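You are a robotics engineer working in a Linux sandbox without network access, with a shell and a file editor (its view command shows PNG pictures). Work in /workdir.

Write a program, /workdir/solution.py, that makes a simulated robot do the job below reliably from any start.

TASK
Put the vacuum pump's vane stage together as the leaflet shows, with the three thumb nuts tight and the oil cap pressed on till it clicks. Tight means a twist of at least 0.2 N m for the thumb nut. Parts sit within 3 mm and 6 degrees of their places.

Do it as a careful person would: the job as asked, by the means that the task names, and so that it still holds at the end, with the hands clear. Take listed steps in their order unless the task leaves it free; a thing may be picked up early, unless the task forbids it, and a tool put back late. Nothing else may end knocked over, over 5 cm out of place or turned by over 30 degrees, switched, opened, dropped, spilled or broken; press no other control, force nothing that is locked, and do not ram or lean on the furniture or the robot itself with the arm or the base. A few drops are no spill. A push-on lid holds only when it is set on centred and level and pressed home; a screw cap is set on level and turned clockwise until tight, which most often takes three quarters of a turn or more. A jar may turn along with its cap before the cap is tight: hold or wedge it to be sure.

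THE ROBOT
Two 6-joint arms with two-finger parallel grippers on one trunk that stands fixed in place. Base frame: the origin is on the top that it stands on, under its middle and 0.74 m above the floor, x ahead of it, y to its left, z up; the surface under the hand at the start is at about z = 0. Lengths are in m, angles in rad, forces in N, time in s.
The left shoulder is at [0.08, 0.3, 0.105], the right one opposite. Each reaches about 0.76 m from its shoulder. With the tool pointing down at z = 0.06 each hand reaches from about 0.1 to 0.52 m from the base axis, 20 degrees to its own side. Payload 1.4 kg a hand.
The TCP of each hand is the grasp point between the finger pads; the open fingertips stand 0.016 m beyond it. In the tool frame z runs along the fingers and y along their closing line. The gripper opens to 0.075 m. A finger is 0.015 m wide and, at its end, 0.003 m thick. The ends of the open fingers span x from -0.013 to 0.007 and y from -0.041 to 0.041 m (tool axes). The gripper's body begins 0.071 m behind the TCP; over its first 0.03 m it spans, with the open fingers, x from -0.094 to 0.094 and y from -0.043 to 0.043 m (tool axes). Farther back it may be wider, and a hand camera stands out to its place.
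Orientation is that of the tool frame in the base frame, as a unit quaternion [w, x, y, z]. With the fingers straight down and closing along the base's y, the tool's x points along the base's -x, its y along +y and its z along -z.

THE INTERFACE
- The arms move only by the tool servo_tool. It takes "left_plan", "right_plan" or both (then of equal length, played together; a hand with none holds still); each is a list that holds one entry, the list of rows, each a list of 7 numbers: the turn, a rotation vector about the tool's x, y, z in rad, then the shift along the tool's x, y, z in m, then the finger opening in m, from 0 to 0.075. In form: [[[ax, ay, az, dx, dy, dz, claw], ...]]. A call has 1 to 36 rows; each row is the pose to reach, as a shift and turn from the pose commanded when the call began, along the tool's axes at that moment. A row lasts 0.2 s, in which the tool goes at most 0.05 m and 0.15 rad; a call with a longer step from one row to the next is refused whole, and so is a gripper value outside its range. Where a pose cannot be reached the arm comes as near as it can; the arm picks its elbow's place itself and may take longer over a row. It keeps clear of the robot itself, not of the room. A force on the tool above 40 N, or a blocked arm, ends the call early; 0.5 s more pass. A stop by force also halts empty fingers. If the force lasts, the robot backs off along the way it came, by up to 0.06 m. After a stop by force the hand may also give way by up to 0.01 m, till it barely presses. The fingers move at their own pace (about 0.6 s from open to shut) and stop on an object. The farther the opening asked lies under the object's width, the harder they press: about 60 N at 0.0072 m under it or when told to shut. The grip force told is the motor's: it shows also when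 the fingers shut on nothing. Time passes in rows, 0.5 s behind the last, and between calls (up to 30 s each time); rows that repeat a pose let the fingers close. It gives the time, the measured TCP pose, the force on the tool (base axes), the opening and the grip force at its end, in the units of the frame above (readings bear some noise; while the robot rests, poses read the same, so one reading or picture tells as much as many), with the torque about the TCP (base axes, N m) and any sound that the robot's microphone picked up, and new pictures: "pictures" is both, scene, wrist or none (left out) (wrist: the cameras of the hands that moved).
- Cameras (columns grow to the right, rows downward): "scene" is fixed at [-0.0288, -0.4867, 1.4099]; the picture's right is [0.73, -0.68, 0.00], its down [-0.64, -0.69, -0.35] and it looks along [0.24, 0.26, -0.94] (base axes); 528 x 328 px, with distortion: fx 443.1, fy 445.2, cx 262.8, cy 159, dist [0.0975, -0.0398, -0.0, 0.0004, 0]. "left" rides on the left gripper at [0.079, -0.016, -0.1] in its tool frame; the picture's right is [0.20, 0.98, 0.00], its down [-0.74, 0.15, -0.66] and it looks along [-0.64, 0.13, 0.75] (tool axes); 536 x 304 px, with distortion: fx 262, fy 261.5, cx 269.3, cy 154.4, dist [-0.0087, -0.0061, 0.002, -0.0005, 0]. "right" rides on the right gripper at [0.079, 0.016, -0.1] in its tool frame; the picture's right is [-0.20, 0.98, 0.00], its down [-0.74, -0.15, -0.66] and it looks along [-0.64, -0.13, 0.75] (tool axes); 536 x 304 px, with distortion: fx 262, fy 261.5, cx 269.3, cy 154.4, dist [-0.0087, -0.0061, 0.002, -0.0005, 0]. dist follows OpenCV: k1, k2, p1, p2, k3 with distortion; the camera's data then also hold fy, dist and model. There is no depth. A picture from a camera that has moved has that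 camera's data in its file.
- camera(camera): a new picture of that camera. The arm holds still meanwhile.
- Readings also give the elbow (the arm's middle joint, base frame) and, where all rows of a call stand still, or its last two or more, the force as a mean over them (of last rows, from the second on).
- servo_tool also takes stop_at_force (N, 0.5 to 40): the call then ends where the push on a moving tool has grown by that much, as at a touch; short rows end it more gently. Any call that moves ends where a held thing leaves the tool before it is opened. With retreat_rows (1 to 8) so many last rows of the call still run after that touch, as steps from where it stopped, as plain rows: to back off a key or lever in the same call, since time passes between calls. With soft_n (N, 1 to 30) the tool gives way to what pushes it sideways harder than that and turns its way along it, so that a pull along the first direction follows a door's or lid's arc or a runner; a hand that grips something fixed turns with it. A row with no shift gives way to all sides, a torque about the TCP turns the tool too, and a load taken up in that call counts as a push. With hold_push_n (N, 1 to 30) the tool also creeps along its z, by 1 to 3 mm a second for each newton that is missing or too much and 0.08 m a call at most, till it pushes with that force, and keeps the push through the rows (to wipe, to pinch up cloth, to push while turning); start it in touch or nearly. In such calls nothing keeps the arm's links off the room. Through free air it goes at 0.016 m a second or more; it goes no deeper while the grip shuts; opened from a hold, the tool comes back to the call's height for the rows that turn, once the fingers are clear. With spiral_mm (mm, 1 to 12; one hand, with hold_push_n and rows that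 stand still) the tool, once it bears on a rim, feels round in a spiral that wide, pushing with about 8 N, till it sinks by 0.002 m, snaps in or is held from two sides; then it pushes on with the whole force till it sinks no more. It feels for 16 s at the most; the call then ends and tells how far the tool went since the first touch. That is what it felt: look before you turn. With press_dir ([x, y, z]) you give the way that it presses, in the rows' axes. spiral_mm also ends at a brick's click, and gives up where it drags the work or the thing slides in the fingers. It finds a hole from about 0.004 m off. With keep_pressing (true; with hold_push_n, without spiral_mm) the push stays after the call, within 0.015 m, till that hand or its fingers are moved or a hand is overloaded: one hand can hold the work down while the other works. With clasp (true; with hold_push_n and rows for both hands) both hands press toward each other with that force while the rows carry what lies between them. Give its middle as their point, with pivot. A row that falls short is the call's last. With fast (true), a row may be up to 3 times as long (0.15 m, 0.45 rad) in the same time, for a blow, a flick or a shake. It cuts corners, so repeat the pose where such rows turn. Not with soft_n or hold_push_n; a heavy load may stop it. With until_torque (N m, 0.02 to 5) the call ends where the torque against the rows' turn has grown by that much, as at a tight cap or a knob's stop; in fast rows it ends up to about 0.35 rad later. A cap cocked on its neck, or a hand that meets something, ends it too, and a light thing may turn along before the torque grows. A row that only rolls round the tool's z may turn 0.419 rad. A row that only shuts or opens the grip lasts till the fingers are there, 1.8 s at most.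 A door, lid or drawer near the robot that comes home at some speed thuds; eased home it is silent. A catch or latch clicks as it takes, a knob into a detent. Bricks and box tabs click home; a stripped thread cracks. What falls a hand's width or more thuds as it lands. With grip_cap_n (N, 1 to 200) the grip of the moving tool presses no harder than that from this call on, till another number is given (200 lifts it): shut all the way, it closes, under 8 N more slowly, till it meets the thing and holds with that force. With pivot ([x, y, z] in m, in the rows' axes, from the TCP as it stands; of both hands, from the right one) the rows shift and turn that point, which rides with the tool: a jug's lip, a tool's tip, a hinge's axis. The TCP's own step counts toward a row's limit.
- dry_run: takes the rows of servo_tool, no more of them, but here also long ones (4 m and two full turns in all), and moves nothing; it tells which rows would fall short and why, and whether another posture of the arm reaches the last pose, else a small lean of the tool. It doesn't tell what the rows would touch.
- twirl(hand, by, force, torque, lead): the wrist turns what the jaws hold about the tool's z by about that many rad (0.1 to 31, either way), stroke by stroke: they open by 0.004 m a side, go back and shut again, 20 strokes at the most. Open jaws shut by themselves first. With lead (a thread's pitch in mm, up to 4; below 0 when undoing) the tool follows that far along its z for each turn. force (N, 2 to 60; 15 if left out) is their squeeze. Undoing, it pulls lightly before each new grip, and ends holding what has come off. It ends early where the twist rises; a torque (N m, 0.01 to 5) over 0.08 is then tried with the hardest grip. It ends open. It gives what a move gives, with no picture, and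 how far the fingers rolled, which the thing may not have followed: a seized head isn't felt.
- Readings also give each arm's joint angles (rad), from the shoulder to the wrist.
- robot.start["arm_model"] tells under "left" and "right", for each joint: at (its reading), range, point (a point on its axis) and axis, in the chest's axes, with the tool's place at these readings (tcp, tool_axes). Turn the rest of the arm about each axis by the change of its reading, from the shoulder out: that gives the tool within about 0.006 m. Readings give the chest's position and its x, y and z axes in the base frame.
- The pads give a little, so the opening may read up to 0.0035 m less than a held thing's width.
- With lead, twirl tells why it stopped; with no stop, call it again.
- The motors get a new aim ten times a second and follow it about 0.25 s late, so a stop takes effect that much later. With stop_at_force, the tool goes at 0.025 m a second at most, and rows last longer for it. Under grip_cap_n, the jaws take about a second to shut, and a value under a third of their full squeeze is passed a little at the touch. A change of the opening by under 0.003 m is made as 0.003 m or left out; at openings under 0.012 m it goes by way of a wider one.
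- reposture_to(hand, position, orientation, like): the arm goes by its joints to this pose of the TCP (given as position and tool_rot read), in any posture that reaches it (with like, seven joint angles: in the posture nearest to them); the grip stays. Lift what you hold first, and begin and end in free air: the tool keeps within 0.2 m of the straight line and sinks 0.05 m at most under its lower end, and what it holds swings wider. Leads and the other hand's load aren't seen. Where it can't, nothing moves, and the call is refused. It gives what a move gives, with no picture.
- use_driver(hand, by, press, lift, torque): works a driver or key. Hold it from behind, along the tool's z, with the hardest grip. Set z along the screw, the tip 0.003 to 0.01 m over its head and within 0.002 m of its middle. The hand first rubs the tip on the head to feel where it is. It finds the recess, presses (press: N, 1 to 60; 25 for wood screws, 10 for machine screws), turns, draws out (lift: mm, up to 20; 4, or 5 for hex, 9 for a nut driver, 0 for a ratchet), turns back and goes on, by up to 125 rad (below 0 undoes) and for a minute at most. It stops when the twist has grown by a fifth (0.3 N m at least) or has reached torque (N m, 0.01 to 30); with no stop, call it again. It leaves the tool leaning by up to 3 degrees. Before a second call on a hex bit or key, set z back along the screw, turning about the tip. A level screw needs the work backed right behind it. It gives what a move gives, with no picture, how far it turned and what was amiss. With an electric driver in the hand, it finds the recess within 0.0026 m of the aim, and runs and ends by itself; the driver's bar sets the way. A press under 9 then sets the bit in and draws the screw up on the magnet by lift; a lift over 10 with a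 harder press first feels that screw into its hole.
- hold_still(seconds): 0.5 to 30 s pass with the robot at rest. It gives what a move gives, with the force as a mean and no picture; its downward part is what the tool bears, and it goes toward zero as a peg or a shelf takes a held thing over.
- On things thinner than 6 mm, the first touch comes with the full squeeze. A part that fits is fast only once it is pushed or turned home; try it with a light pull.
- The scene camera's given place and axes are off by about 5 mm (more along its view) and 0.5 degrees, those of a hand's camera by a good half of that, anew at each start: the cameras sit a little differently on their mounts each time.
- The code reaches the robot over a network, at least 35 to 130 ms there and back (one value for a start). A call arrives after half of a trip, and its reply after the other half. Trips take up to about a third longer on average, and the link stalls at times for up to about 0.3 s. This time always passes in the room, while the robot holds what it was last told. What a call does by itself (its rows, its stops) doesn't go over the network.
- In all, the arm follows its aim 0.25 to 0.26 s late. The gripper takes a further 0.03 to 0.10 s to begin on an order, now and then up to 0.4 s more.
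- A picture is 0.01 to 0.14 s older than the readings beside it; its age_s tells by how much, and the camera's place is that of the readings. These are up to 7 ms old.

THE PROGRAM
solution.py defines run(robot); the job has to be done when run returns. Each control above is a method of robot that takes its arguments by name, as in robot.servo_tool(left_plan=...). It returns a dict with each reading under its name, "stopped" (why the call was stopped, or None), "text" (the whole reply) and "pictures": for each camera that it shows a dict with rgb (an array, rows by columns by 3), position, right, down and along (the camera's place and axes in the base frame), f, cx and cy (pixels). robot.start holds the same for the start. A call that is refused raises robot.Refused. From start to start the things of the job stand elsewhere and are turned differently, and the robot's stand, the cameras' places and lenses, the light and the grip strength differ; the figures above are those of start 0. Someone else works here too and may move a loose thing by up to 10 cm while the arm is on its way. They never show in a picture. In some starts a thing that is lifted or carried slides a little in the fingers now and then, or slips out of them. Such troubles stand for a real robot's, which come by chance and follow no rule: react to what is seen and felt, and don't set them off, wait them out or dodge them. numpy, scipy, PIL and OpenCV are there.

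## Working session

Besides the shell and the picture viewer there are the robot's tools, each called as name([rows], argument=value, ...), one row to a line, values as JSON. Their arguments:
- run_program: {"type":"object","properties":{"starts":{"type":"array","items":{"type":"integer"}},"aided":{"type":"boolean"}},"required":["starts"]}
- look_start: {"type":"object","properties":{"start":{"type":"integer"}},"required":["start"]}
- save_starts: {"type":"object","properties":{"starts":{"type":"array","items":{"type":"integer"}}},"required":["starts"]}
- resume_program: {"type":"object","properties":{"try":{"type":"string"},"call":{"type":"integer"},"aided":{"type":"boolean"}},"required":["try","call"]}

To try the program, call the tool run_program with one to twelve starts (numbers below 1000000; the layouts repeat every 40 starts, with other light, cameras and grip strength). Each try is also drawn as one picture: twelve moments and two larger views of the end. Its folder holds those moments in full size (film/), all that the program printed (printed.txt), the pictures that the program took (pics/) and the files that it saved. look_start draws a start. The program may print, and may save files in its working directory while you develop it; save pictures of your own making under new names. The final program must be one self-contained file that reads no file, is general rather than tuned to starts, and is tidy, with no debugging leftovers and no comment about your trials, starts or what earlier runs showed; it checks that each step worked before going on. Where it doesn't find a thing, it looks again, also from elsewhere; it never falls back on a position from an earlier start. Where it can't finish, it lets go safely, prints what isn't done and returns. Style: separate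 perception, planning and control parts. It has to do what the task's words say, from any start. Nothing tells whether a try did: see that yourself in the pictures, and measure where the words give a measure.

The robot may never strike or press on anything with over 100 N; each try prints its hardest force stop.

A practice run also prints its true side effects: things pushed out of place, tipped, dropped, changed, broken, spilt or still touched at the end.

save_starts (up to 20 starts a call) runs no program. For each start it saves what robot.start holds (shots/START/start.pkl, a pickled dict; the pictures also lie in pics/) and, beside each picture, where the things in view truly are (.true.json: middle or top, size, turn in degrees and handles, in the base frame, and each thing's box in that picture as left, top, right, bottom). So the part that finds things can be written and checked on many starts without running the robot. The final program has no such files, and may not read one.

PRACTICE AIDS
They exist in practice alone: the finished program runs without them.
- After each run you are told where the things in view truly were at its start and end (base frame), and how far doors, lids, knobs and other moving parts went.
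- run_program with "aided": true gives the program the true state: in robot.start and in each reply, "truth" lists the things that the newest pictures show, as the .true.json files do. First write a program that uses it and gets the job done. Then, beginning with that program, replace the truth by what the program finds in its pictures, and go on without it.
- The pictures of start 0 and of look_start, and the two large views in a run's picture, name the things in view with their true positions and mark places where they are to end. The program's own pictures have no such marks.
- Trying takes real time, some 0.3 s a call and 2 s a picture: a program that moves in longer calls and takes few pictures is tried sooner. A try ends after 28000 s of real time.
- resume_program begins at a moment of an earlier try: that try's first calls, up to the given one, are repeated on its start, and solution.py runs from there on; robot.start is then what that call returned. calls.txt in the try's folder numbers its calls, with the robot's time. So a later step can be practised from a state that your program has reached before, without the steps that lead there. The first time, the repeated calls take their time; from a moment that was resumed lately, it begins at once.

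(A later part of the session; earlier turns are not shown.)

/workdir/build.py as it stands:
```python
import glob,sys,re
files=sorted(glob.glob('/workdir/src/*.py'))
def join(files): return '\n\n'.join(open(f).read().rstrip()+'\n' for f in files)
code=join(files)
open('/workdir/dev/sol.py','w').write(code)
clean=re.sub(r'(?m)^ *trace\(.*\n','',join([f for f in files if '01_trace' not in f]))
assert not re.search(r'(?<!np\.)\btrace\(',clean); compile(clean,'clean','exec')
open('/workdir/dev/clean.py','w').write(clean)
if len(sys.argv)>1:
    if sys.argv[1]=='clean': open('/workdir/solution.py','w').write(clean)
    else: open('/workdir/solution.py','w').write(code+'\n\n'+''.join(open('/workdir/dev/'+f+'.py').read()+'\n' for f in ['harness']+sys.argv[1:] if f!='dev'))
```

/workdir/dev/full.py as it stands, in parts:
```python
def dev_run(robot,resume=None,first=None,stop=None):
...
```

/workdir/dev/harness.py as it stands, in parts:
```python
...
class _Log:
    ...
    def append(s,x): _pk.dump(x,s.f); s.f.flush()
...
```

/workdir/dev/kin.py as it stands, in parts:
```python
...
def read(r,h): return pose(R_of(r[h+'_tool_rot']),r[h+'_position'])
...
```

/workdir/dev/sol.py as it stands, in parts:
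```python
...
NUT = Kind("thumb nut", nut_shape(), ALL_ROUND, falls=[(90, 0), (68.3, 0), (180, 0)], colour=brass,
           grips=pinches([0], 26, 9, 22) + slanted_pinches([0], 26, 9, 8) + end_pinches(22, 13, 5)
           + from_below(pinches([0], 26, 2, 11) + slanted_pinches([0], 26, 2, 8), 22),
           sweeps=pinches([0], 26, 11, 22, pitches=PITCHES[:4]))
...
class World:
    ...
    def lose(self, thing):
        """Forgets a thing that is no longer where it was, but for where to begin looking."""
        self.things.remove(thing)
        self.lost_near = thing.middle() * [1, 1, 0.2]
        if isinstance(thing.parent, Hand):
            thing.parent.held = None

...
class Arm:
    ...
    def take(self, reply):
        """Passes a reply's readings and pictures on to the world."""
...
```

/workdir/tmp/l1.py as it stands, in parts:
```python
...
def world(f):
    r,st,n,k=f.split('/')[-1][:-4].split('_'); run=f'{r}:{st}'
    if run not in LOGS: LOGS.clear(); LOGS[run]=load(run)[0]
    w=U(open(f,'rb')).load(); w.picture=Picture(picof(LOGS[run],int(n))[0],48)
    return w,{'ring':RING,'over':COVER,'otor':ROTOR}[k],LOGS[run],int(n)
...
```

View /workdir/runs/055_start421/film.png

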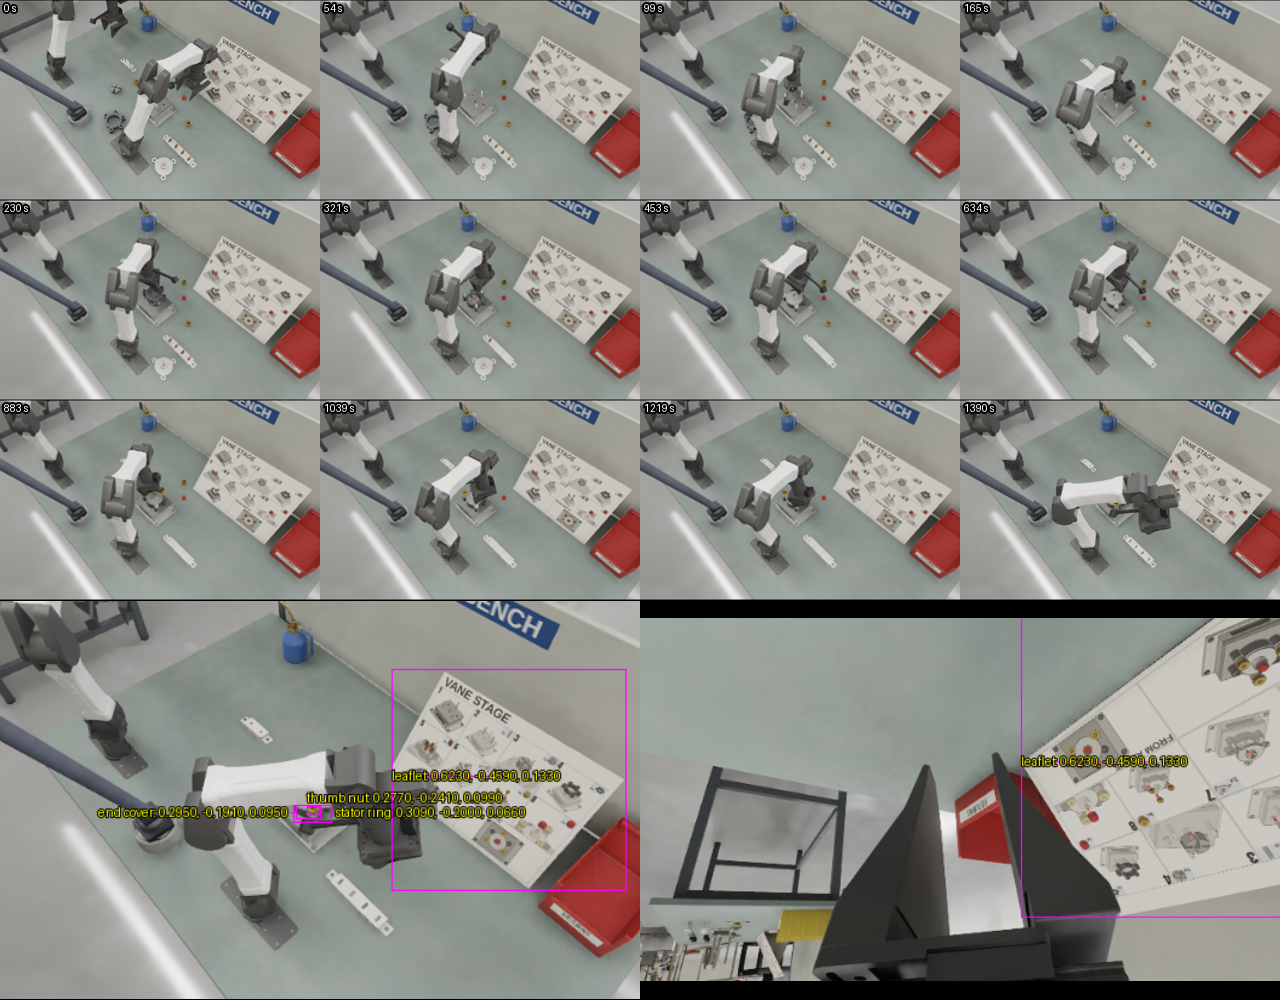

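```bash
cd /workdir && cat > dev/ends.py <<'E'
import glob,cv2,numpy as np,os,sys
ims=[]
for d in sorted(glob.glob(f'/workdir/runs/{int(sys.argv[1]):03d}_start*'),key=lambda d:int(d.split('start')[-1])):
    fs=sorted((f for f in glob.glob(d+'/pics/*.png') if 'scene' not in f),key=lambda f:int(os.path.basename(f).split('_')[0]))
    im=cv2.imread(fs[-1])[0:250,90:460].copy(); cv2.putText(im,d.split('start')[-1],(5,240),0,0.8,(0,0,255),2); ims.append(im)
while len(ims)%4: ims.append(ims[0]*0)
cv2.imwrite('/workdir/tmp/a.png',np.vstack([np.hstack(ims[i:i+4]) for i in range(0,len(ims),4)]))
E
python dev/ends.py 55
cat > dev/res.py <<'E'
def _first(job):
    seat=job.log.pop(); job.world.lose(seat.thing); job.to_do[NUT]+=1; NCALL[0]=275; open('n0','w').write('275')
    for a in job.arms.values():
        a.command=None; a.take(a.robot.start); a.opening=a.hand.gap
def run(robot): dev_run(robot,'/workdir/runs/056_start439/cp275.pkl',_first,stop=lambda job,seat: len(job.log)>=11)
E
python build.py full res
```

```text
(no output)
```

View /workdir/tmp/a.png

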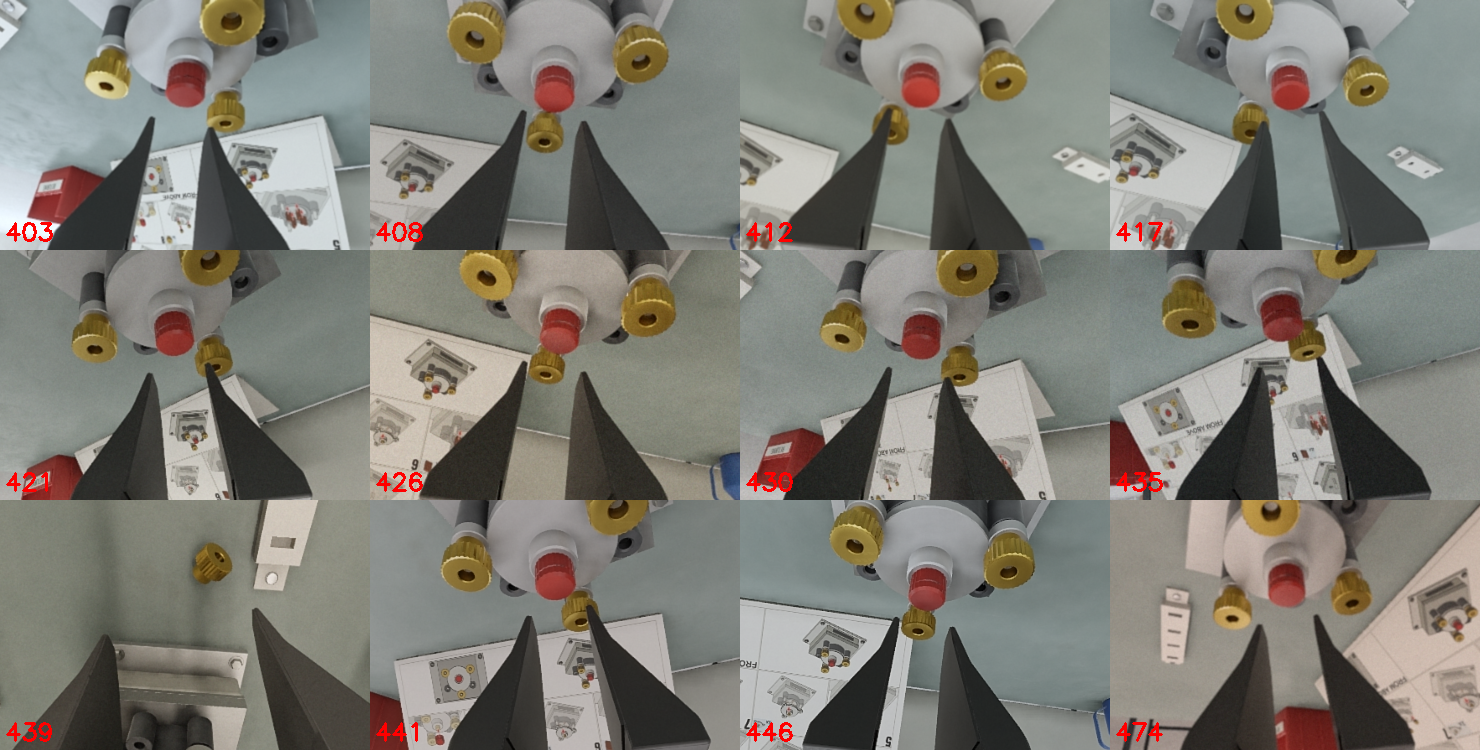

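resume_program(try="056_start439", call=275, aided=true)

```text
start 439: the program ran to its end; ended at 1108 s after 162 calls; force stops 0; side effects: none; picture: runs/057_start439/film.png
truly, at the start (base frame, m): slotted rotor middle [0.304, 0.167, 0.014], turned -47.0 degrees; stator ring middle [0.16, -0.024, 0.014], turned -8.0 degrees; vane middle [0.23, -0.383, 0.018], turned 0.0 degrees; vane middle [0.23, -0.421, 0.018], turned 0.0 degrees; vane middle [0.23, -0.459, 0.018], turned 0.0 degrees; vane middle [0.23, -0.497, 0.018], turned 0.0 degrees; end cover middle [0.33, -0.589, 0.016], turned -59.0 degrees; thumb nut middle [0.322, -0.43, 0.011], turned -145.0 degrees; thumb nut middle [0.374, -0.105, 0.011], turned 58.0 degrees; thumb nut middle [0.065, -0.51, 0.011], turned 152.0 degrees; oil cap middle [0.285, 0.034, 0.008], turned 119.0 degrees; oil can middle [0.66, 0.3, 0.093], turned -75.0 degrees; leaflet middle [0.574, -0.411, 0.133], turned -94.0 degrees
truly, at the end (base frame, m): stator ring middle [0.309, -0.2, 0.066], turned -90.0 degrees; end cover middle [0.31, -0.199, 0.096], turned -90.0 degrees; thumb nut middle [0.277, -0.159, 0.099], turned -125.0 degrees; thumb nut middle [0.374, -0.105, 0.011], turned 58.0 degrees; thumb nut middle [0.347, -0.2, 0.099], turned 25.0 degrees; oil cap middle [0.285, 0.034, 0.008], turned 119.0 degrees; leaflet middle [0.574, -0.411, 0.133], turned -94.0 degrees
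Not done: 1 x thumb nut, 1 x oil cap.
```

```bash
cd /workdir && ls; python build.py clean; wc -l solution.py; awk 'length>120' solution.py | head; python -c "import ast;ast.parse(open('solution.py').read())"; diff <(cat runs/055_start403/solution.py) solution.py
```

```text
build.py
calls.pkl
dev
events.pkl
pics
runs
shots
solution.py
src
src_bak1
src_bak10
src_bak11
src_bak12
src_bak2
src_bak3
src_bak4
src_bak5
src_bak6
src_bak7
src_bak8
src_bak9
start0
tmp
trace.txt
2449 solution.py
1180c1180,1181
<             if moved and moved.support > fit.support + 0.05 + 6 / fit.length:
---
>             lead = 0.05 if len(thing.kind.grips) else 0.2  # a fixed thing shifts only by a jolt to the hand
>             if moved and moved.support > fit.support + lead + 6 / fit.length:
1388a1390,1393
>     def expect(self, height, doubt_mm):
>         """Puts the estimate of its thing in line with it, at about a height."""
>         self.thing.put(self.parent, self.local @ shift(0, 0, height), spread(1, 1, 0.6, doubt_mm))
> 
1990c1995
<             if not seat.done:
---
>             if not seat.done and not self.is_filled(seat):
2008a2014,2028
>     def is_filled(self, seat):
>         """Whether a part that an earlier attempt has left in the seat, or that has turned up there, is home
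>         after all."""
>         self.search(PARTS)
>         for thing in self.loose(seat):
>             if thing.fitted or norm(seat.offset(thing)[3:]) < 0.012:
>                 seat.thing, thing.fitted, thing.seen = thing, True, None
>                 try:
>                     self.check(self.arm_near(thing.middle()), seat)
>                     return True
>                 except Trouble:
>                     if thing not in self.world.things:
>                         raise
>         return False
> 
2010,2015c2030
<         """Brings a part home in its seat, by way of free places on the table if one grip won't do. A part
<         that an earlier attempt has left in the seat is checked once more before it is taken out."""
<         if seat.thing in self.world.things and seat.thing.fitted:
<             with contextlib.suppress(Trouble):
<                 seat.thing.seen = None
<                 return self.check(self.arm_near(seat.thing.middle()), seat)
---
>         """Brings a part home in its seat, by way of free places on the table if one grip won't do."""
2380c2395
<         thing.put(seat.parent, seat.local, spread(1, 1, 0.6, 0.5))
---
>         seat.expect(0.0, 0.5)
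2393c2408
<             thing.put(seat.parent, seat.local @ shift(0, 0, max(height, 0.0)), spread(1, 1, 0.6, 1))
---
>             seat.expect(max(height, 0.0), 1)
2414c2429
<             self.world.belief.loosen(nut.slot, spread(0, 0, 0, 0.7))
---
>             seat.expect(np.clip(seat.offset(nut)[5], 0, seat.release), 2)
```

run_program(starts=[500,503,505,507,509,511,513,516,519,522,527,533])

```text
start 500: the program ran to its end; ended at 1352 s after 515 calls; force stops 0; side effects: none; picture: runs/058_start500/film.png
truly, at the start (base frame, m): dowel pin middle [0.38, 0.432, 0.021], turned -90.0 degrees; dowel pin middle [0.38, 0.388, 0.021], turned -90.0 degrees; slotted rotor middle [0.412, 0.516, 0.014], turned -1.0 degrees; stator ring middle [0.149, 0.072, 0.014], turned 169.0 degrees; vane middle [0.23, -0.083, 0.018], turned 0.0 degrees; vane middle [0.23, -0.121, 0.018], turned 0.0 degrees; vane middle [0.23, -0.159, 0.018], turned 0.0 degrees; vane middle [0.23, -0.197, 0.018], turned 0.0 degrees; end cover middle [0.342, -0.16, 0.016], turned -4.0 degrees; thumb nut middle [0.141, -0.177, 0.011], turned -18.0 degrees; thumb nut middle [0.194, -0.019, 0.011], turned -92.0 degrees; thumb nut middle [0.324, -0.035, 0.011], turned 150.0 degrees; oil cap middle [0.308, 0.489, 0.008], turned 104.0 degrees; leaflet middle [0.585, -0.164, 0.133], turned -82.0 degrees; parts bin middle [0.62, -0.48, 0.063], turned -92.0 degrees; oil can middle [0.66, 0.6, 0.093], turned -75.0 degrees
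truly, at the end (base frame, m): dowel pin middle [0.323, 0.141, 0.057], turned -135.0 degrees; stator ring middle [0.309, 0.1, 0.066], turned -90.0 degrees; end cover middle [0.295, 0.109, 0.095], turned 30.0 degrees; thumb nut middle [0.277, 0.059, 0.099], turned 107.0 degrees; thumb nut middle [0.347, 0.1, 0.099], turned -90.0 degrees; thumb nut middle [0.277, 0.141, 0.099], turned 120.0 degrees; oil cap middle [0.3, 0.101, 0.11], turned 119.0 degrees
The vane stage is together, the nuts are tight and the cap is on.

start 503: the program ran to its end; ended at 1781 s after 785 calls; force stops 0; side effects: none; picture: runs/058_start503/film.png
truly, at the start (base frame, m): dowel pin middle [0.38, 0.182, 0.021], turned -90.0 degrees; slotted rotor middle [0.224, 0.177, 0.014], turned -79.0 degrees; stator ring middle [0.403, 0.024, 0.014], turned -9.0 degrees; vane middle [0.23, -0.333, 0.018], turned 0.0 degrees; vane middle [0.23, -0.371, 0.018], turned 0.0 degrees; vane middle [0.23, -0.409, 0.018], turned 0.0 degrees; vane middle [0.23, -0.447, 0.018], turned 0.0 degrees; end cover middle [0.406, -0.317, 0.016], turned -75.0 degrees; thumb nut middle [0.14, -0.149, 0.011], turned 159.0 degrees; thumb nut middle [0.131, -0.331, 0.011], turned 91.0 degrees; thumb nut middle [0.378, -0.146, 0.011], turned 47.0 degrees; oil cap middle [0.186, -0.01, 0.008], turned -86.0 degrees; oil can middle [0.66, 0.35, 0.093], turned -75.0 degrees; leaflet middle [0.605, -0.326, 0.133], turned -95.0 degrees
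truly, at the end (base frame, m): dowel pin middle [0.323, -0.109, 0.057], turned 165.0 degrees; stator ring middle [0.309, -0.15, 0.066], turned -90.0 degrees; end cover middle [0.295, -0.141, 0.095], turned 30.0 degrees; thumb nut middle [0.347, -0.15, 0.099], turned -117.0 degrees; thumb nut middle [0.277, -0.191, 0.099], turned -68.0 degrees; thumb nut middle [0.277, -0.109, 0.099], turned 88.0 degrees; oil cap middle [0.3, -0.149, 0.11], turned -87.0 degrees; leaflet middle [0.605, -0.326, 0.133], turned -95.0 degrees
vane: it slipped out of the fingers
thumb nut: the fingers do not get to it
thumb nut: the fingers do not get to it
thumb nut: the fingers do not get to it
thumb nut: the fingers do not get to it
thumb nut: no grip on it is left to try
The vane stage is together, the nuts are tight and the cap is on.

start 505: the program ran to its end; ended at 1284 s after 595 calls; force stops 0; side effects: none; picture: runs/058_start505/film.png
truly, at the start (base frame, m): dowel pin middle [0.38, 0.332, 0.021], turned -90.0 degrees; dowel pin middle [0.38, 0.288, 0.021], turned -90.0 degrees; slotted rotor middle [0.143, 0.173, 0.014], turned 34.0 degrees; stator ring middle [0.558, 0.154, 0.014], turned -6.0 degrees; end cover middle [0.179, -0.424, 0.016], turned 135.0 degrees; thumb nut middle [0.298, -0.162, 0.011], turned 45.0 degrees; thumb nut middle [0.419, -0.03, 0.011], turned -144.0 degrees; thumb nut middle [0.407, -0.207, 0.011], turned 100.0 degrees; oil cap middle [0.309, 0.145, 0.008], turned -30.0 degrees; leaflet middle [0.623, -0.184, 0.133], turned -83.0 degrees; oil can middle [0.66, 0.5, 0.093], turned -75.0 degrees; parts bin middle [0.62, -0.58, 0.063], turned -92.0 degrees
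truly, at the end (base frame, m): dowel pin middle [0.324, -0.041, 0.057], turned 165.0 degrees; stator ring middle [0.309, 0.0, 0.066], turned -90.0 degrees; end cover middle [0.31, 0.001, 0.096], turned -90.0 degrees; thumb nut middle [0.347, 0.0, 0.099], turned -176.0 degrees; thumb nut middle [0.277, 0.041, 0.1], turned -69.0 degrees; thumb nut middle [0.381, -0.055, 0.011], turned 92.0 degrees; oil cap middle [0.309, 0.145, 0.008], turned -30.0 degrees
thumb nut: it slipped out of the fingers
thumb nut: it is not where it seemed to be
thumb nut: it is not where it seemed to be
thumb nut: it is not where it seemed to be
thumb nut: it is not where it seemed to be
thumb nut: it is not where it seemed to be
thumb nut: it is not where it seemed to be
thumb nut: it is not where it seemed to be
thumb nut: it is not where it seemed to be
thumb nut: it is not where it seemed to be
thumb nut: it is not where it seemed to be
thumb nut: it is not where it seemed to be
thumb nut: it is not where it seemed to be
thumb nut: it is not where it seemed to be
thumb nut: it is not where it seemed to be
thumb nut: it is not where it seemed to be
thumb nut: it is not where it seemed to be
thumb nut: giving up
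Not done: 1 x thumb nut, 1 x oil cap.

start 507: the program ran to its end; ended at 1488 s after 581 calls; force stops 0; side effects: none; picture: runs/058_start507/film.png
truly, at the start (base frame, m): dowel pin middle [0.38, 0.282, 0.021], turned -90.0 degrees; dowel pin middle [0.38, 0.238, 0.021], turned -90.0 degrees; slotted rotor middle [0.225, 0.122, 0.014], turned 2.0 degrees; stator ring middle [0.256, 0.365, 0.014], turned -132.0 degrees; vane middle [0.23, -0.233, 0.018], turned 0.0 degrees; vane middle [0.23, -0.271, 0.018], turned 0.0 degrees; end cover middle [0.353, -0.426, 0.016], turned -129.0 degrees; thumb nut middle [0.133, 0.025, 0.011], turned -90.0 degrees; thumb nut middle [0.353, -0.187, 0.011], turned -138.0 degrees; thumb nut middle [0.547, -0.01, 0.011], turned -34.0 degrees; oil cap middle [0.152, 0.238, 0.008], turned -85.0 degrees; leaflet middle [0.593, -0.31, 0.133], turned -77.0 degrees; oil can middle [0.66, 0.45, 0.093], turned -75.0 degrees; parts bin middle [0.62, -0.63, 0.063], turned -92.0 degrees
truly, at the end (base frame, m): stator ring middle [0.309, -0.05, 0.066], turned -90.0 degrees; end cover middle [0.295, -0.041, 0.095], turned 30.0 degrees; thumb nut middle [0.347, -0.05, 0.099], turned -74.0 degrees; thumb nut middle [0.277, -0.009, 0.099], turned -77.0 degrees; thumb nut middle [0.277, -0.091, 0.099], turned -76.0 degrees; oil cap middle [0.3, -0.049, 0.11], turned 125.0 degrees; leaflet middle [0.593, -0.31, 0.133], turned -77.0 degrees
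rotor: it is not where it seemed to be
stator ring: it slipped out of the fingers
The vane stage is together, the nuts are tight and the cap is on.

start 509: the program ran to its end; ended at 1385 s after 548 calls; force stops 0; side effects: none; picture: runs/058_start509/film.png
truly, at the start (base frame, m): dowel pin middle [0.38, 0.432, 0.021], turned -90.0 degrees; dowel pin middle [0.38, 0.388, 0.021], turned -90.0 degrees; slotted rotor middle [0.249, 0.576, 0.014], turned 177.0 degrees; stator ring middle [0.133, 0.446, 0.014], turned -175.0 degrees; vane middle [0.23, -0.083, 0.018], turned 0.0 degrees; vane middle [0.23, -0.121, 0.018], turned 0.0 degrees; vane middle [0.23, -0.159, 0.018], turned 0.0 degrees; vane middle [0.23, -0.197, 0.018], turned 0.0 degrees; end cover middle [0.327, -0.25, 0.016], turned -127.0 degrees; thumb nut middle [0.147, 0.053, 0.011], turned -98.0 degrees; thumb nut middle [0.169, -0.014, 0.011], turned 135.0 degrees; thumb nut middle [0.298, -0.06, 0.011], turned -33.0 degrees; oil cap middle [0.458, 0.12, 0.008], turned -20.0 degrees; leaflet middle [0.567, -0.159, 0.133], turned -87.0 degrees; parts bin middle [0.62, -0.48, 0.063], turned -92.0 degrees; oil can middle [0.66, 0.6, 0.093], turned -75.0 degrees
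truly, at the end (base frame, m): stator ring middle [0.309, 0.101, 0.066], turned -90.0 degrees; end cover middle [0.295, 0.092, 0.096], turned 150.0 degrees; thumb nut middle [0.277, 0.141, 0.099], turned 23.0 degrees; thumb nut middle [0.347, 0.1, 0.099], turned 149.0 degrees; thumb nut middle [0.277, 0.059, 0.099], turned 42.0 degrees; oil cap middle [0.3, 0.1, 0.11], turned 38.0 degrees
The vane stage is together, the nuts are tight and the cap is on.

start 511: the program ran to its end; ended at 1545 s after 703 calls; force stops 0; side effects: none; picture: runs/058_start511/film.png
truly, at the start (base frame, m): dowel pin middle [0.38, 0.332, 0.021], turned -90.0 degrees; dowel pin middle [0.38, 0.288, 0.021], turned -90.0 degrees; slotted rotor middle [0.503, 0.083, 0.014], turned -21.0 degrees; stator ring middle [0.202, 0.247, 0.014], turned 98.0 degrees; vane middle [0.23, -0.183, 0.018], turned 0.0 degrees; vane middle [0.23, -0.221, 0.018], turned 0.0 degrees; vane middle [0.23, -0.259, 0.018], turned 0.0 degrees; vane middle [0.23, -0.297, 0.018], turned 0.0 degrees; end cover middle [0.239, -0.397, 0.016], turned -62.0 degrees; thumb nut middle [0.079, -0.065, 0.011], turned -99.0 degrees; thumb nut middle [0.285, 0.147, 0.011], turned 69.0 degrees; thumb nut middle [0.195, -0.049, 0.011], turned -39.0 degrees; oil cap middle [0.116, 0.02, 0.008], turned 13.0 degrees; leaflet middle [0.621, -0.185, 0.133], turned -93.0 degrees; oil can middle [0.66, 0.5, 0.093], turned -75.0 degrees; parts bin middle [0.62, -0.58, 0.063], turned -92.0 degrees
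truly, at the end (base frame, m): dowel pin middle [0.323, 0.041, 0.057], turned -179.0 degrees; stator ring middle [0.309, 0.0, 0.066], turned -90.0 degrees; end cover middle [0.31, 0.001, 0.095], turned -90.0 degrees; thumb nut middle [0.277, -0.041, 0.099], turned -47.0 degrees; thumb nut middle [0.277, 0.041, 0.099], turned 127.0 degrees; thumb nut middle [0.347, 0.0, 0.099], turned 166.0 degrees; oil cap middle [0.3, 0.001, 0.11], turned 158.0 degrees
The vane stage is together, the nuts are tight and the cap is on.

start 513: the program ran to its end; ended at 1484 s after 583 calls; force stops 0; side effects: none; picture: runs/058_start513/film.png
truly, at the start (base frame, m): dowel pin middle [0.38, 0.432, 0.021], turned -90.0 degrees; dowel pin middle [0.38, 0.388, 0.021], turned -90.0 degrees; slotted rotor middle [0.072, 0.477, 0.014], turned 73.0 degrees; stator ring middle [0.23, 0.328, 0.014], turned 160.0 degrees; end cover middle [0.368, -0.17, 0.016], turned 146.0 degrees; thumb nut middle [0.28, -0.014, 0.011], turned 173.0 degrees; thumb nut middle [0.329, -0.052, 0.011], turned 84.0 degrees; thumb nut middle [0.394, 0.191, 0.011], turned -65.0 degrees; oil cap middle [0.146, 0.147, 0.008], turned -99.0 degrees; leaflet middle [0.612, -0.118, 0.133], turned -90.0 degrees; parts bin middle [0.62, -0.48, 0.063], turned -92.0 degrees; oil can middle [0.66, 0.6, 0.093], turned -75.0 degrees
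truly, at the end (base frame, m): stator ring middle [0.309, 0.1, 0.066], turned -90.0 degrees; end cover middle [0.296, 0.092, 0.095], turned 150.0 degrees; thumb nut middle [0.347, 0.1, 0.099], turned 123.0 degrees; thumb nut middle [0.277, 0.141, 0.099], turned -158.0 degrees; thumb nut middle [0.277, 0.059, 0.099], turned -80.0 degrees; oil cap middle [0.3, 0.1, 0.11], turned 160.0 degrees; parts bin middle [0.62, -0.48, 0.063], turned -92.0 degrees
dowel pin: it slipped out of the fingers
oil cap: it is not where it seemed to be
The vane stage is together, the nuts are tight and the cap is on.

start 516: the program ran to its end; ended at 1465 s after 581 calls; force stops 0; side effects: none; picture: runs/058_start516/film.png
truly, at the start (base frame, m): dowel pin middle [0.38, 0.282, 0.021], turned -90.0 degrees; dowel pin middle [0.38, 0.238, 0.021], turned -90.0 degrees; slotted rotor middle [0.41, 0.173, 0.014], turned 42.0 degrees; stator ring middle [0.167, 0.129, 0.014], turned -105.0 degrees; end cover middle [0.426, -0.38, 0.016], turned 175.0 degrees; thumb nut middle [0.461, 0.097, 0.011], turned 19.0 degrees; thumb nut middle [0.434, -0.056, 0.011], turned 123.0 degrees; thumb nut middle [0.326, -0.208, 0.011], turned 25.0 degrees; oil cap middle [0.275, 0.125, 0.008], turned 109.0 degrees; leaflet middle [0.608, -0.322, 0.133], turned -89.0 degrees; oil can middle [0.66, 0.45, 0.093], turned -75.0 degrees; parts bin middle [0.62, -0.63, 0.063], turned -92.0 degrees
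truly, at the end (base frame, m): stator ring middle [0.309, -0.05, 0.066], turned -90.0 degrees; end cover middle [0.296, -0.058, 0.095], turned 150.0 degrees; thumb nut middle [0.277, -0.091, 0.099], turned -100.0 degrees; thumb nut middle [0.277, -0.009, 0.099], turned -136.0 degrees; thumb nut middle [0.347, -0.05, 0.099], turned -123.0 degrees; oil cap middle [0.3, -0.05, 0.11], turned 81.0 degrees; leaflet middle [0.608, -0.322, 0.133], turned -89.0 degrees
end cover: it is not where it seemed to be
The vane stage is together, the nuts are tight and the cap is on.

start 519: the program ran to its end; ended at 1365 s after 511 calls; force stops 0; side effects: none; picture: runs/058_start519/film.png
truly, at the start (base frame, m): slotted rotor middle [0.304, 0.167, 0.014], turned -47.0 degrees; stator ring middle [0.16, -0.024, 0.014], turned -8.0 degrees; vane middle [0.23, -0.383, 0.018], turned 0.0 degrees; vane middle [0.23, -0.421, 0.018], turned 0.0 degrees; vane middle [0.23, -0.459, 0.018], turned 0.0 degrees; vane middle [0.23, -0.497, 0.018], turned 0.0 degrees; end cover middle [0.33, -0.589, 0.016], turned -59.0 degrees; thumb nut middle [0.322, -0.43, 0.011], turned -145.0 degrees; thumb nut middle [0.374, -0.105, 0.011], turned 58.0 degrees; thumb nut middle [0.065, -0.51, 0.011], turned 152.0 degrees; oil cap middle [0.285, 0.034, 0.008], turned 119.0 degrees; oil can middle [0.66, 0.3, 0.093], turned -75.0 degrees; leaflet middle [0.574, -0.411, 0.133], turned -94.0 degrees
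truly, at the end (base frame, m): dowel pin middle [0.323, -0.241, 0.057], turned -93.0 degrees; slotted rotor middle [0.297, -0.2, 0.066], turned 180.0 degrees; stator ring middle [0.309, -0.2, 0.066], turned -90.0 degrees; end cover middle [0.295, -0.208, 0.096], turned 150.0 degrees; thumb nut middle [0.277, -0.159, 0.099], turned -159.0 degrees; thumb nut middle [0.277, -0.241, 0.099], turned -63.0 degrees; thumb nut middle [0.347, -0.2, 0.099], turned 54.0 degrees; oil cap middle [0.3, -0.199, 0.11], turned 89.0 degrees; leaflet middle [0.574, -0.411, 0.133], turned -94.0 degrees
The vane stage is together, the nuts are tight and the cap is on.

start 522: the program ran to its end; ended at 1459 s after 617 calls; force stops 0; side effects: none; picture: runs/058_start522/film.png
truly, at the start (base frame, m): dowel pin middle [0.38, 0.332, 0.021], turned -90.0 degrees; dowel pin middle [0.38, 0.288, 0.021], turned -90.0 degrees; slotted rotor middle [0.174, 0.453, 0.014], turned -105.0 degrees; stator ring middle [0.207, 0.23, 0.014], turned 164.0 degrees; vane middle [0.23, -0.221, 0.018], turned 0.0 degrees; vane middle [0.23, -0.259, 0.018], turned 0.0 degrees; vane middle [0.23, -0.297, 0.018], turned 0.0 degrees; end cover middle [0.31, -0.408, 0.016], turned 86.0 degrees; thumb nut middle [0.077, -0.081, 0.011], turned -102.0 degrees; thumb nut middle [0.183, -0.004, 0.011], turned 142.0 degrees; thumb nut middle [0.283, -0.17, 0.011], turned -129.0 degrees; oil cap middle [0.43, -0.085, 0.008], turned 7.0 degrees; leaflet middle [0.59, -0.14, 0.133], turned -88.0 degrees; oil can middle [0.66, 0.5, 0.093], turned -75.0 degrees; parts bin middle [0.62, -0.58, 0.063], turned -92.0 degrees
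truly, at the end (base frame, m): dowel pin middle [0.323, -0.04, 0.057], turned -33.0 degrees; stator ring middle [0.309, 0.001, 0.066], turned -90.0 degrees; end cover middle [0.296, 0.008, 0.095], turned 30.0 degrees; thumb nut middle [0.277, -0.041, 0.099], turned 79.0 degrees; thumb nut middle [0.277, 0.041, 0.099], turned -173.0 degrees; thumb nut middle [0.347, 0.0, 0.099], turned -135.0 degrees; oil cap middle [0.3, 0.0, 0.11], turned -6.0 degrees
The vane stage is together, the nuts are tight and the cap is on.

start 527: the program ran to its end; ended at 1424 s after 587 calls; force stops 0; side effects: none; picture: runs/058_start527/film.png
truly, at the start (base frame, m): dowel pin middle [0.38, 0.182, 0.021], turned -90.0 degrees; dowel pin middle [0.38, 0.138, 0.021], turned -90.0 degrees; slotted rotor middle [0.189, 0.078, 0.014], turned -80.0 degrees; stator ring middle [0.598, -0.001, 0.014], turned 173.0 degrees; end cover middle [0.345, -0.562, 0.016], turned 143.0 degrees; thumb nut middle [0.179, -0.254, 0.011], turned -148.0 degrees; thumb nut middle [0.407, 0.001, 0.011], turned -141.0 degrees; oil cap middle [0.273, 0.016, 0.008], turned -86.0 degrees; leaflet middle [0.639, -0.397, 0.133], turned -96.0 degrees; oil can middle [0.66, 0.35, 0.093], turned -75.0 degrees
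truly, at the end (base frame, m): dowel pin middle [0.323, -0.109, 0.057], turned 164.0 degrees; slotted rotor middle [0.297, -0.15, 0.066], turned 0.0 degrees; stator ring middle [0.309, -0.15, 0.066], turned -90.0 degrees; vane middle [0.314, -0.15, 0.066], turned 1.0 degrees; vane middle [0.297, -0.168, 0.066], turned 90.0 degrees; vane middle [0.279, -0.15, 0.066], turned 0.0 degrees; vane middle [0.297, -0.131, 0.066], turned 88.0 degrees; end cover middle [0.295, -0.158, 0.095], turned 150.0 degrees; thumb nut middle [0.347, -0.15, 0.099], turned 135.0 degrees; thumb nut middle [0.277, -0.191, 0.099], turned 15.0 degrees; thumb nut middle [0.277, -0.109, 0.099], turned -156.0 degrees; oil cap middle [0.3, -0.15, 0.11], turned -86.0 degrees; leaflet middle [0.639, -0.397, 0.133], turned -96.0 degrees
stator ring: no grip on it is left to try
The vane stage is together, the nuts are tight and the cap is on.

start 533: the program ran to its end; ended at 1458 s after 609 calls; force stops 0; side effects: none; picture: runs/058_start533/film.png
truly, at the start (base frame, m): dowel pin middle [0.38, 0.232, 0.021], turned -90.0 degrees; dowel pin middle [0.38, 0.188, 0.021], turned -90.0 degrees; slotted rotor middle [0.512, 0.162, 0.014], turned 57.0 degrees; stator ring middle [0.206, 0.092, 0.014], turned 128.0 degrees; end cover middle [0.403, -0.422, 0.016], turned 123.0 degrees; thumb nut middle [0.185, -0.112, 0.011], turned 36.0 degrees; thumb nut middle [0.404, -0.177, 0.011], turned 119.0 degrees; thumb nut middle [0.318, -0.301, 0.011], turned 126.0 degrees; oil cap middle [0.403, 0.107, 0.008], turned 106.0 degrees; leaflet middle [0.633, -0.299, 0.133], turned -93.0 degrees; oil can middle [0.66, 0.4, 0.093], turned -75.0 degrees
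truly, at the end (base frame, m): dowel pin middle [0.324, -0.141, 0.057], turned -18.0 degrees; dowel pin middle [0.324, -0.059, 0.057], turned 14.0 degrees; slotted rotor middle [0.297, -0.1, 0.066], turned 0.0 degrees; stator ring middle [0.309, -0.1, 0.066], turned -90.0 degrees; vane middle [0.279, -0.1, 0.066], turned 0.0 degrees; vane middle [0.297, -0.12, 0.066], turned -91.0 degrees; vane middle [0.297, -0.081, 0.066], turned 89.0 degrees; vane middle [0.315, -0.1, 0.066], turned 0.0 degrees; end cover middle [0.296, -0.108, 0.096], turned 150.0 degrees; thumb nut middle [0.347, -0.1, 0.099], turned -96.0 degrees; thumb nut middle [0.277, -0.141, 0.099], turned 88.0 degrees; thumb nut middle [0.277, -0.059, 0.099], turned -176.0 degrees; oil cap middle [0.3, -0.099, 0.11], turned 33.0 degrees
The vane stage is together, the nuts are tight and the cap is on.
```

```bash
cd /workdir && ls runs/058_start505 runs/058_start505/pics | head -30; ls runs/058_start505/pics | wc -l; python dev/ends.py 058; cat dev/pm.py; tail -n 90 runs/058_start505/calls.txt | cut -c1-200
```

```text
runs/058_start505:
calls.txt
film
film.png
pics
printed.txt
solution.py

runs/058_start505/pics:
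000_left.json
000_left.png
000_right.json
000_right.png
000_scene.json
000_scene.png
004_left.json
004_left.png
007_right.json
007_right.png
010_right.json
010_right.png
013_right.json
013_right.png
016_right.json
016_right.png
019_right.json
019_right.png
025_left.json
025_left.png
028_left.json
378
import glob,cv2,numpy as np,os,sys
r,_,st=sys.argv[1].partition(':'); d=glob.glob(f'/workdir/runs/{int(r):03d}_start{st}')[0]
a,b=int(sys.argv[2]),int(sys.argv[3]); step=int(sys.argv[4]) if len(sys.argv)>4 else 1
fs=sorted(glob.glob(d+'/pics/*.png'),key=lambda f:int(os.path.basename(f).split('_')[0]))
sel=[f for f in fs if a<=int(os.path.basename(f).split('_')[0])<=b and 'scene' not in f][::step][:16]
ims=[]
for f in sel:
    im=cv2.resize(cv2.imread(f),(375,213),interpolation=cv2.INTER_AREA); n,h=os.path.basename(f).split('_'); cv2.putText(im,n+h[0],(5,205),0,0.7,(0,0,255),2); ims.append(im)
while len(ims)%4: ims.append(ims[0]*0)
cv2.imwrite('/workdir/tmp/a.png',np.vstack([np.hstack(ims[i:i+4]) for i in range(0,len(ims),4)]))
506 1066.2 s servo_tool
507 1067.3 s reposture_to
508 1068.9 s servo_tool
509 1075.7 s servo_tool
510 1076.5 s reposture_to
511 1077.8 s servo_tool
512 1084.2 s servo_tool
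513 1085.3 s reposture_to
514 1086.9 s servo_tool
515 1093.7 s servo_tool
516 1094.5 s reposture_to
517 1095.9 s servo_tool
518 1102.3 s servo_tool
519 1103.4 s reposture_to
520 1105.0 s servo_tool
521 1111.8 s servo_tool
522 1112.5 s reposture_to
523 1113.9 s servo_tool
524 1120.3 s servo_tool
525 1121.4 s reposture_to
526 1123.0 s servo_tool
527 1132.2 s servo_tool
528 1133.0 s reposture_to
529 1134.4 s servo_tool
530 1140.8 s servo_tool
531 1141.8 s reposture_to
532 1143.4 s servo_tool
533 1151.4 s servo_tool
534 1152.2 s reposture_to
535 1153.6 s servo_tool
536 1160.2 s servo_tool
537 1161.3 s reposture_to
538 1162.8 s servo_tool
539 1165.6 s servo_tool
540 1166.4 s reposture_to
541 1167.6 s servo_tool
542 1168.8 s servo_tool
543 1170.0 s servo_tool
544 1172.6 s servo_tool
545 1173.7 s reposture_to
546 1175.7 s servo_tool
547 1178.0 s servo_tool
548 1179.6 s servo_tool
549 1182.5 s servo_tool
550 1184.5 s reposture_to
551 1186.5 s servo_tool
552 1188.0 s servo_tool
553 1190.0 s servo_tool
554 1193.0 s servo_tool
555 1194.8 s servo_tool
556 1196.7 s servo_tool
557 1199.9 s servo_tool
558 1201.5 s servo_tool
559 1203.4 s servo_tool
560 1206.4 s servo_tool
561 1208.0 s servo_tool
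562 1209.9 s servo_tool
563 1211.8 s reposture_to
564 1213.8 s servo_tool
565 1215.4 s servo_tool
566 1217.3 s servo_tool
567 1220.4 s servo_tool
568 1222.0 s servo_tool
569 1223.9 s servo_tool
570 1227.1 s servo_tool
571 1228.7 s servo_tool
572 1230.6 s servo_tool
573 1233.7 s servo_tool
574 1235.3 s servo_tool
575 1237.2 s servo_tool
576 1240.3 s servo_tool
577 1241.9 s servo_tool
578 1243.8 s servo_tool
579 1246.9 s servo_tool
580 1248.5 s servo_tool
581 1250.4 s servo_tool
582 1253.5 s servo_tool
583 1255.1 s servo_tool
584 1257.2 s servo_tool
585 1260.3 s servo_tool
586 1261.9 s servo_tool
587 1263.9 s servo_tool
588 1267.0 s servo_tool
589 1268.6 s servo_tool
590 1270.6 s servo_tool
591 1272.5 s reposture_to
592 1274.5 s servo_tool
593 1276.1 s servo_tool
594 1278.0 s servo_tool
595 1283.8 s servo_tool
```

View /workdir/runs/058_start505/film.png

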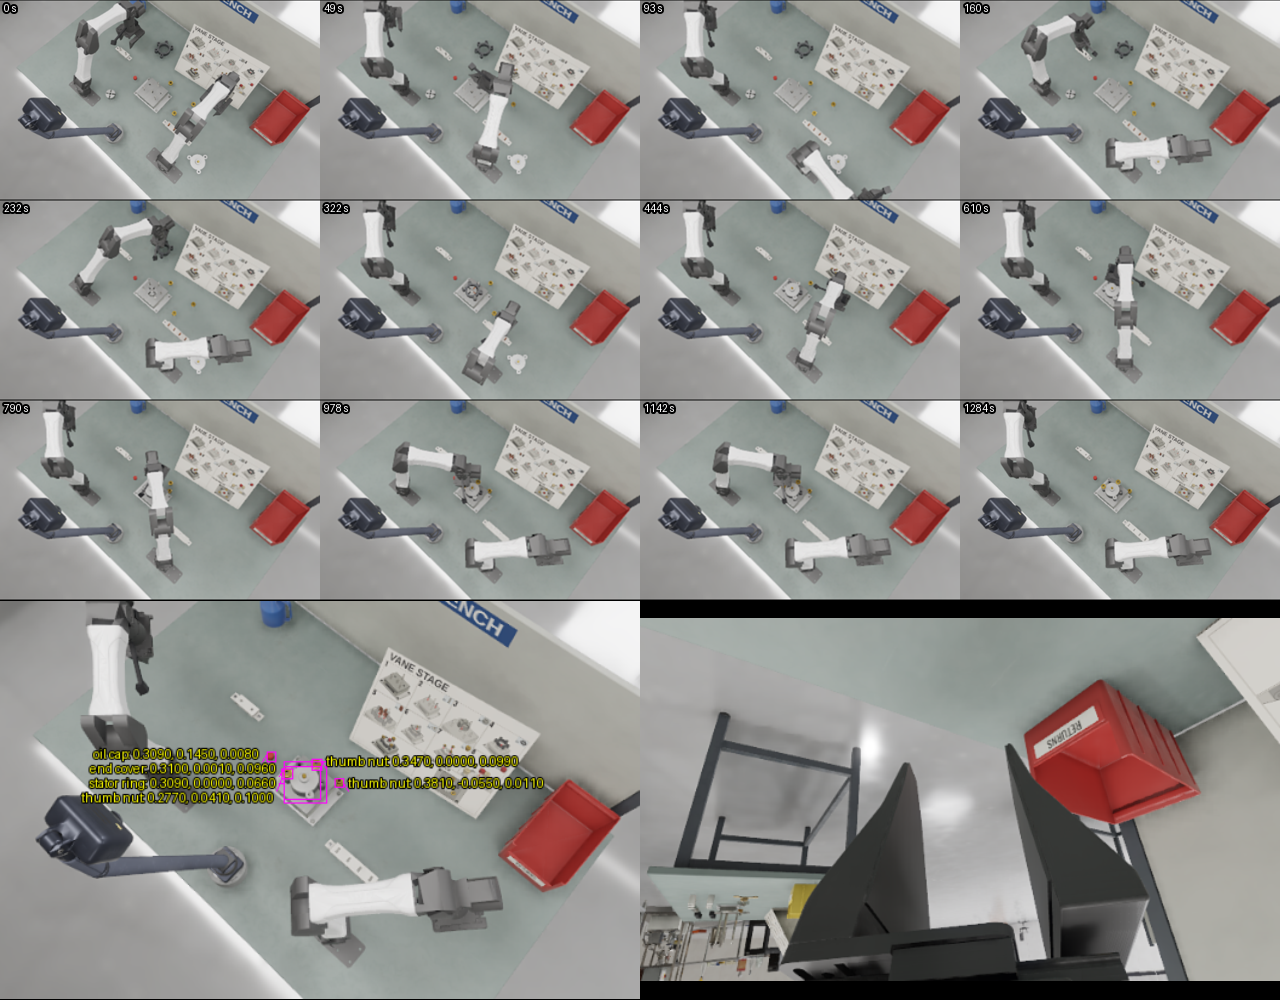

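```bash
cd /workdir && cp tmp/a.png tmp/ends058.png; ls runs/058_start505/pics/*.png | xargs -n1 basename | sort -n | tail -n 100 | tr '\n' ' '; echo; sed -n 425,506p runs/058_start505/calls.txt | awk '{printf "%s:%s:%s ", $1,$2,substr($4,1,4)}'; cat runs/058_start505/printed.txt | head -5
```

```text
185_right.png 188_right.png 189_right.png 191_right.png 193_right.png 194_right.png 195_right.png 197_right.png 199_right.png 200_right.png 202_right.png 203_right.png 206_right.png 208_right.png 210_right.png 212_right.png 214_right.png 215_right.png 218_right.png 219_right.png 220_right.png 221_right.png 222_right.png 223_right.png 225_right.png 227_right.png 229_right.png 232_right.png 233_right.png 237_right.png 239_right.png 243_right.png 245_right.png 247_right.png 248_right.png 250_right.png 252_right.png 253_right.png 254_right.png 256_right.png 259_right.png 261_right.png 263_right.png 280_right.png 282_right.png 288_right.png 306_right.png 323_right.png 342_right.png 344_right.png 362_right.png 380_right.png 398_right.png 415_right.png 433_right.png 451_right.png 457_right.png 463_right.png 470_right.png 476_right.png 495_right.png 501_left.png 503_left.png 504_left.png 506_left.png 507_left.png 509_left.png 510_left.png 511_left.png 514_left.png 515_left.png 517_left.png 522_left.png 528_left.png 535_left.png 541_left.png 547_left.png 554_left.png 560_left.png 566_left.png 573_left.png 579_left.png 585_left.png 592_left.png 600_left.png 605_left.png 609_left.png 612_left.png 615_left.png 619_left.png 623_left.png 626_left.png 629_left.png 632_left.png 635_left.png 638_left.png 641_left.png 644_left.png 648_left.png 652_left.png 
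425:863.2:serv 426:869.2:serv 427:870.2:repo 428:871.8:serv 429:873.2:serv 430:874.1:repo 431:875.2:serv 432:876.4:serv 433:877.6:serv 434:878.8:serv 435:880.0:serv 436:881.2:serv 437:882.4:serv 438:883.6:serv 439:884.8:serv 440:885.9:serv 441:887.1:serv 442:888.3:serv 443:889.7:serv 444:892.5:serv 445:893.5:repo 446:895.5:serv 447:902.7:serv 448:903.6:repo 449:903.6:dry_ 450:909.0:serv 451:910.0:repo 452:912.2:serv 453:914.0:serv 454:915.7:serv 455:917.7:serv 456:921.3:serv 457:922.4:repo 458:924.0:serv 459:925.9:serv 460:927.9:serv 461:929.4:serv 462:931.3:serv 463:935.9:serv 464:937.2:repo 465:939.2:serv 466:940.9:serv 467:948.1:serv 468:948.9:repo 469:950.3:serv 470:956.7:serv 471:957.8:repo 472:959.4:serv 473:967.0:serv 474:967.7:repo 475:969.1:serv 476:975.5:serv 477:976.6:repo 478:978.2:serv 479:985.4:serv 480:986.2:repo 481:987.6:serv 482:994.0:serv 483:995.0:repo 484:996.8:serv 485:1003.2:serv 486:1004.0:repo 487:1005.4:serv 488:1011.8:serv 489:1012.9:repo 490:1014.5:serv 491:1021.2:serv 492:1022.0:repo 493:1023.4:serv 494:1029.8:serv 495:1030.9:repo 496:1032.5:serv 497:1039.7:serv 498:1040.4:repo 499:1041.8:serv 500:1048.2:serv 501:1049.3:repo 502:1050.8:serv 503:1057.6:serv 504:1058.4:repo 505:1059.8:serv 506:1066.2:serv thumb nut: it slipped out of the fingers
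thumb nut: it is not where it seemed to be
thumb nut: it is not where it seemed to be
thumb nut: it is not where it seemed to be
thumb nut: it is not where it seemed to be
```

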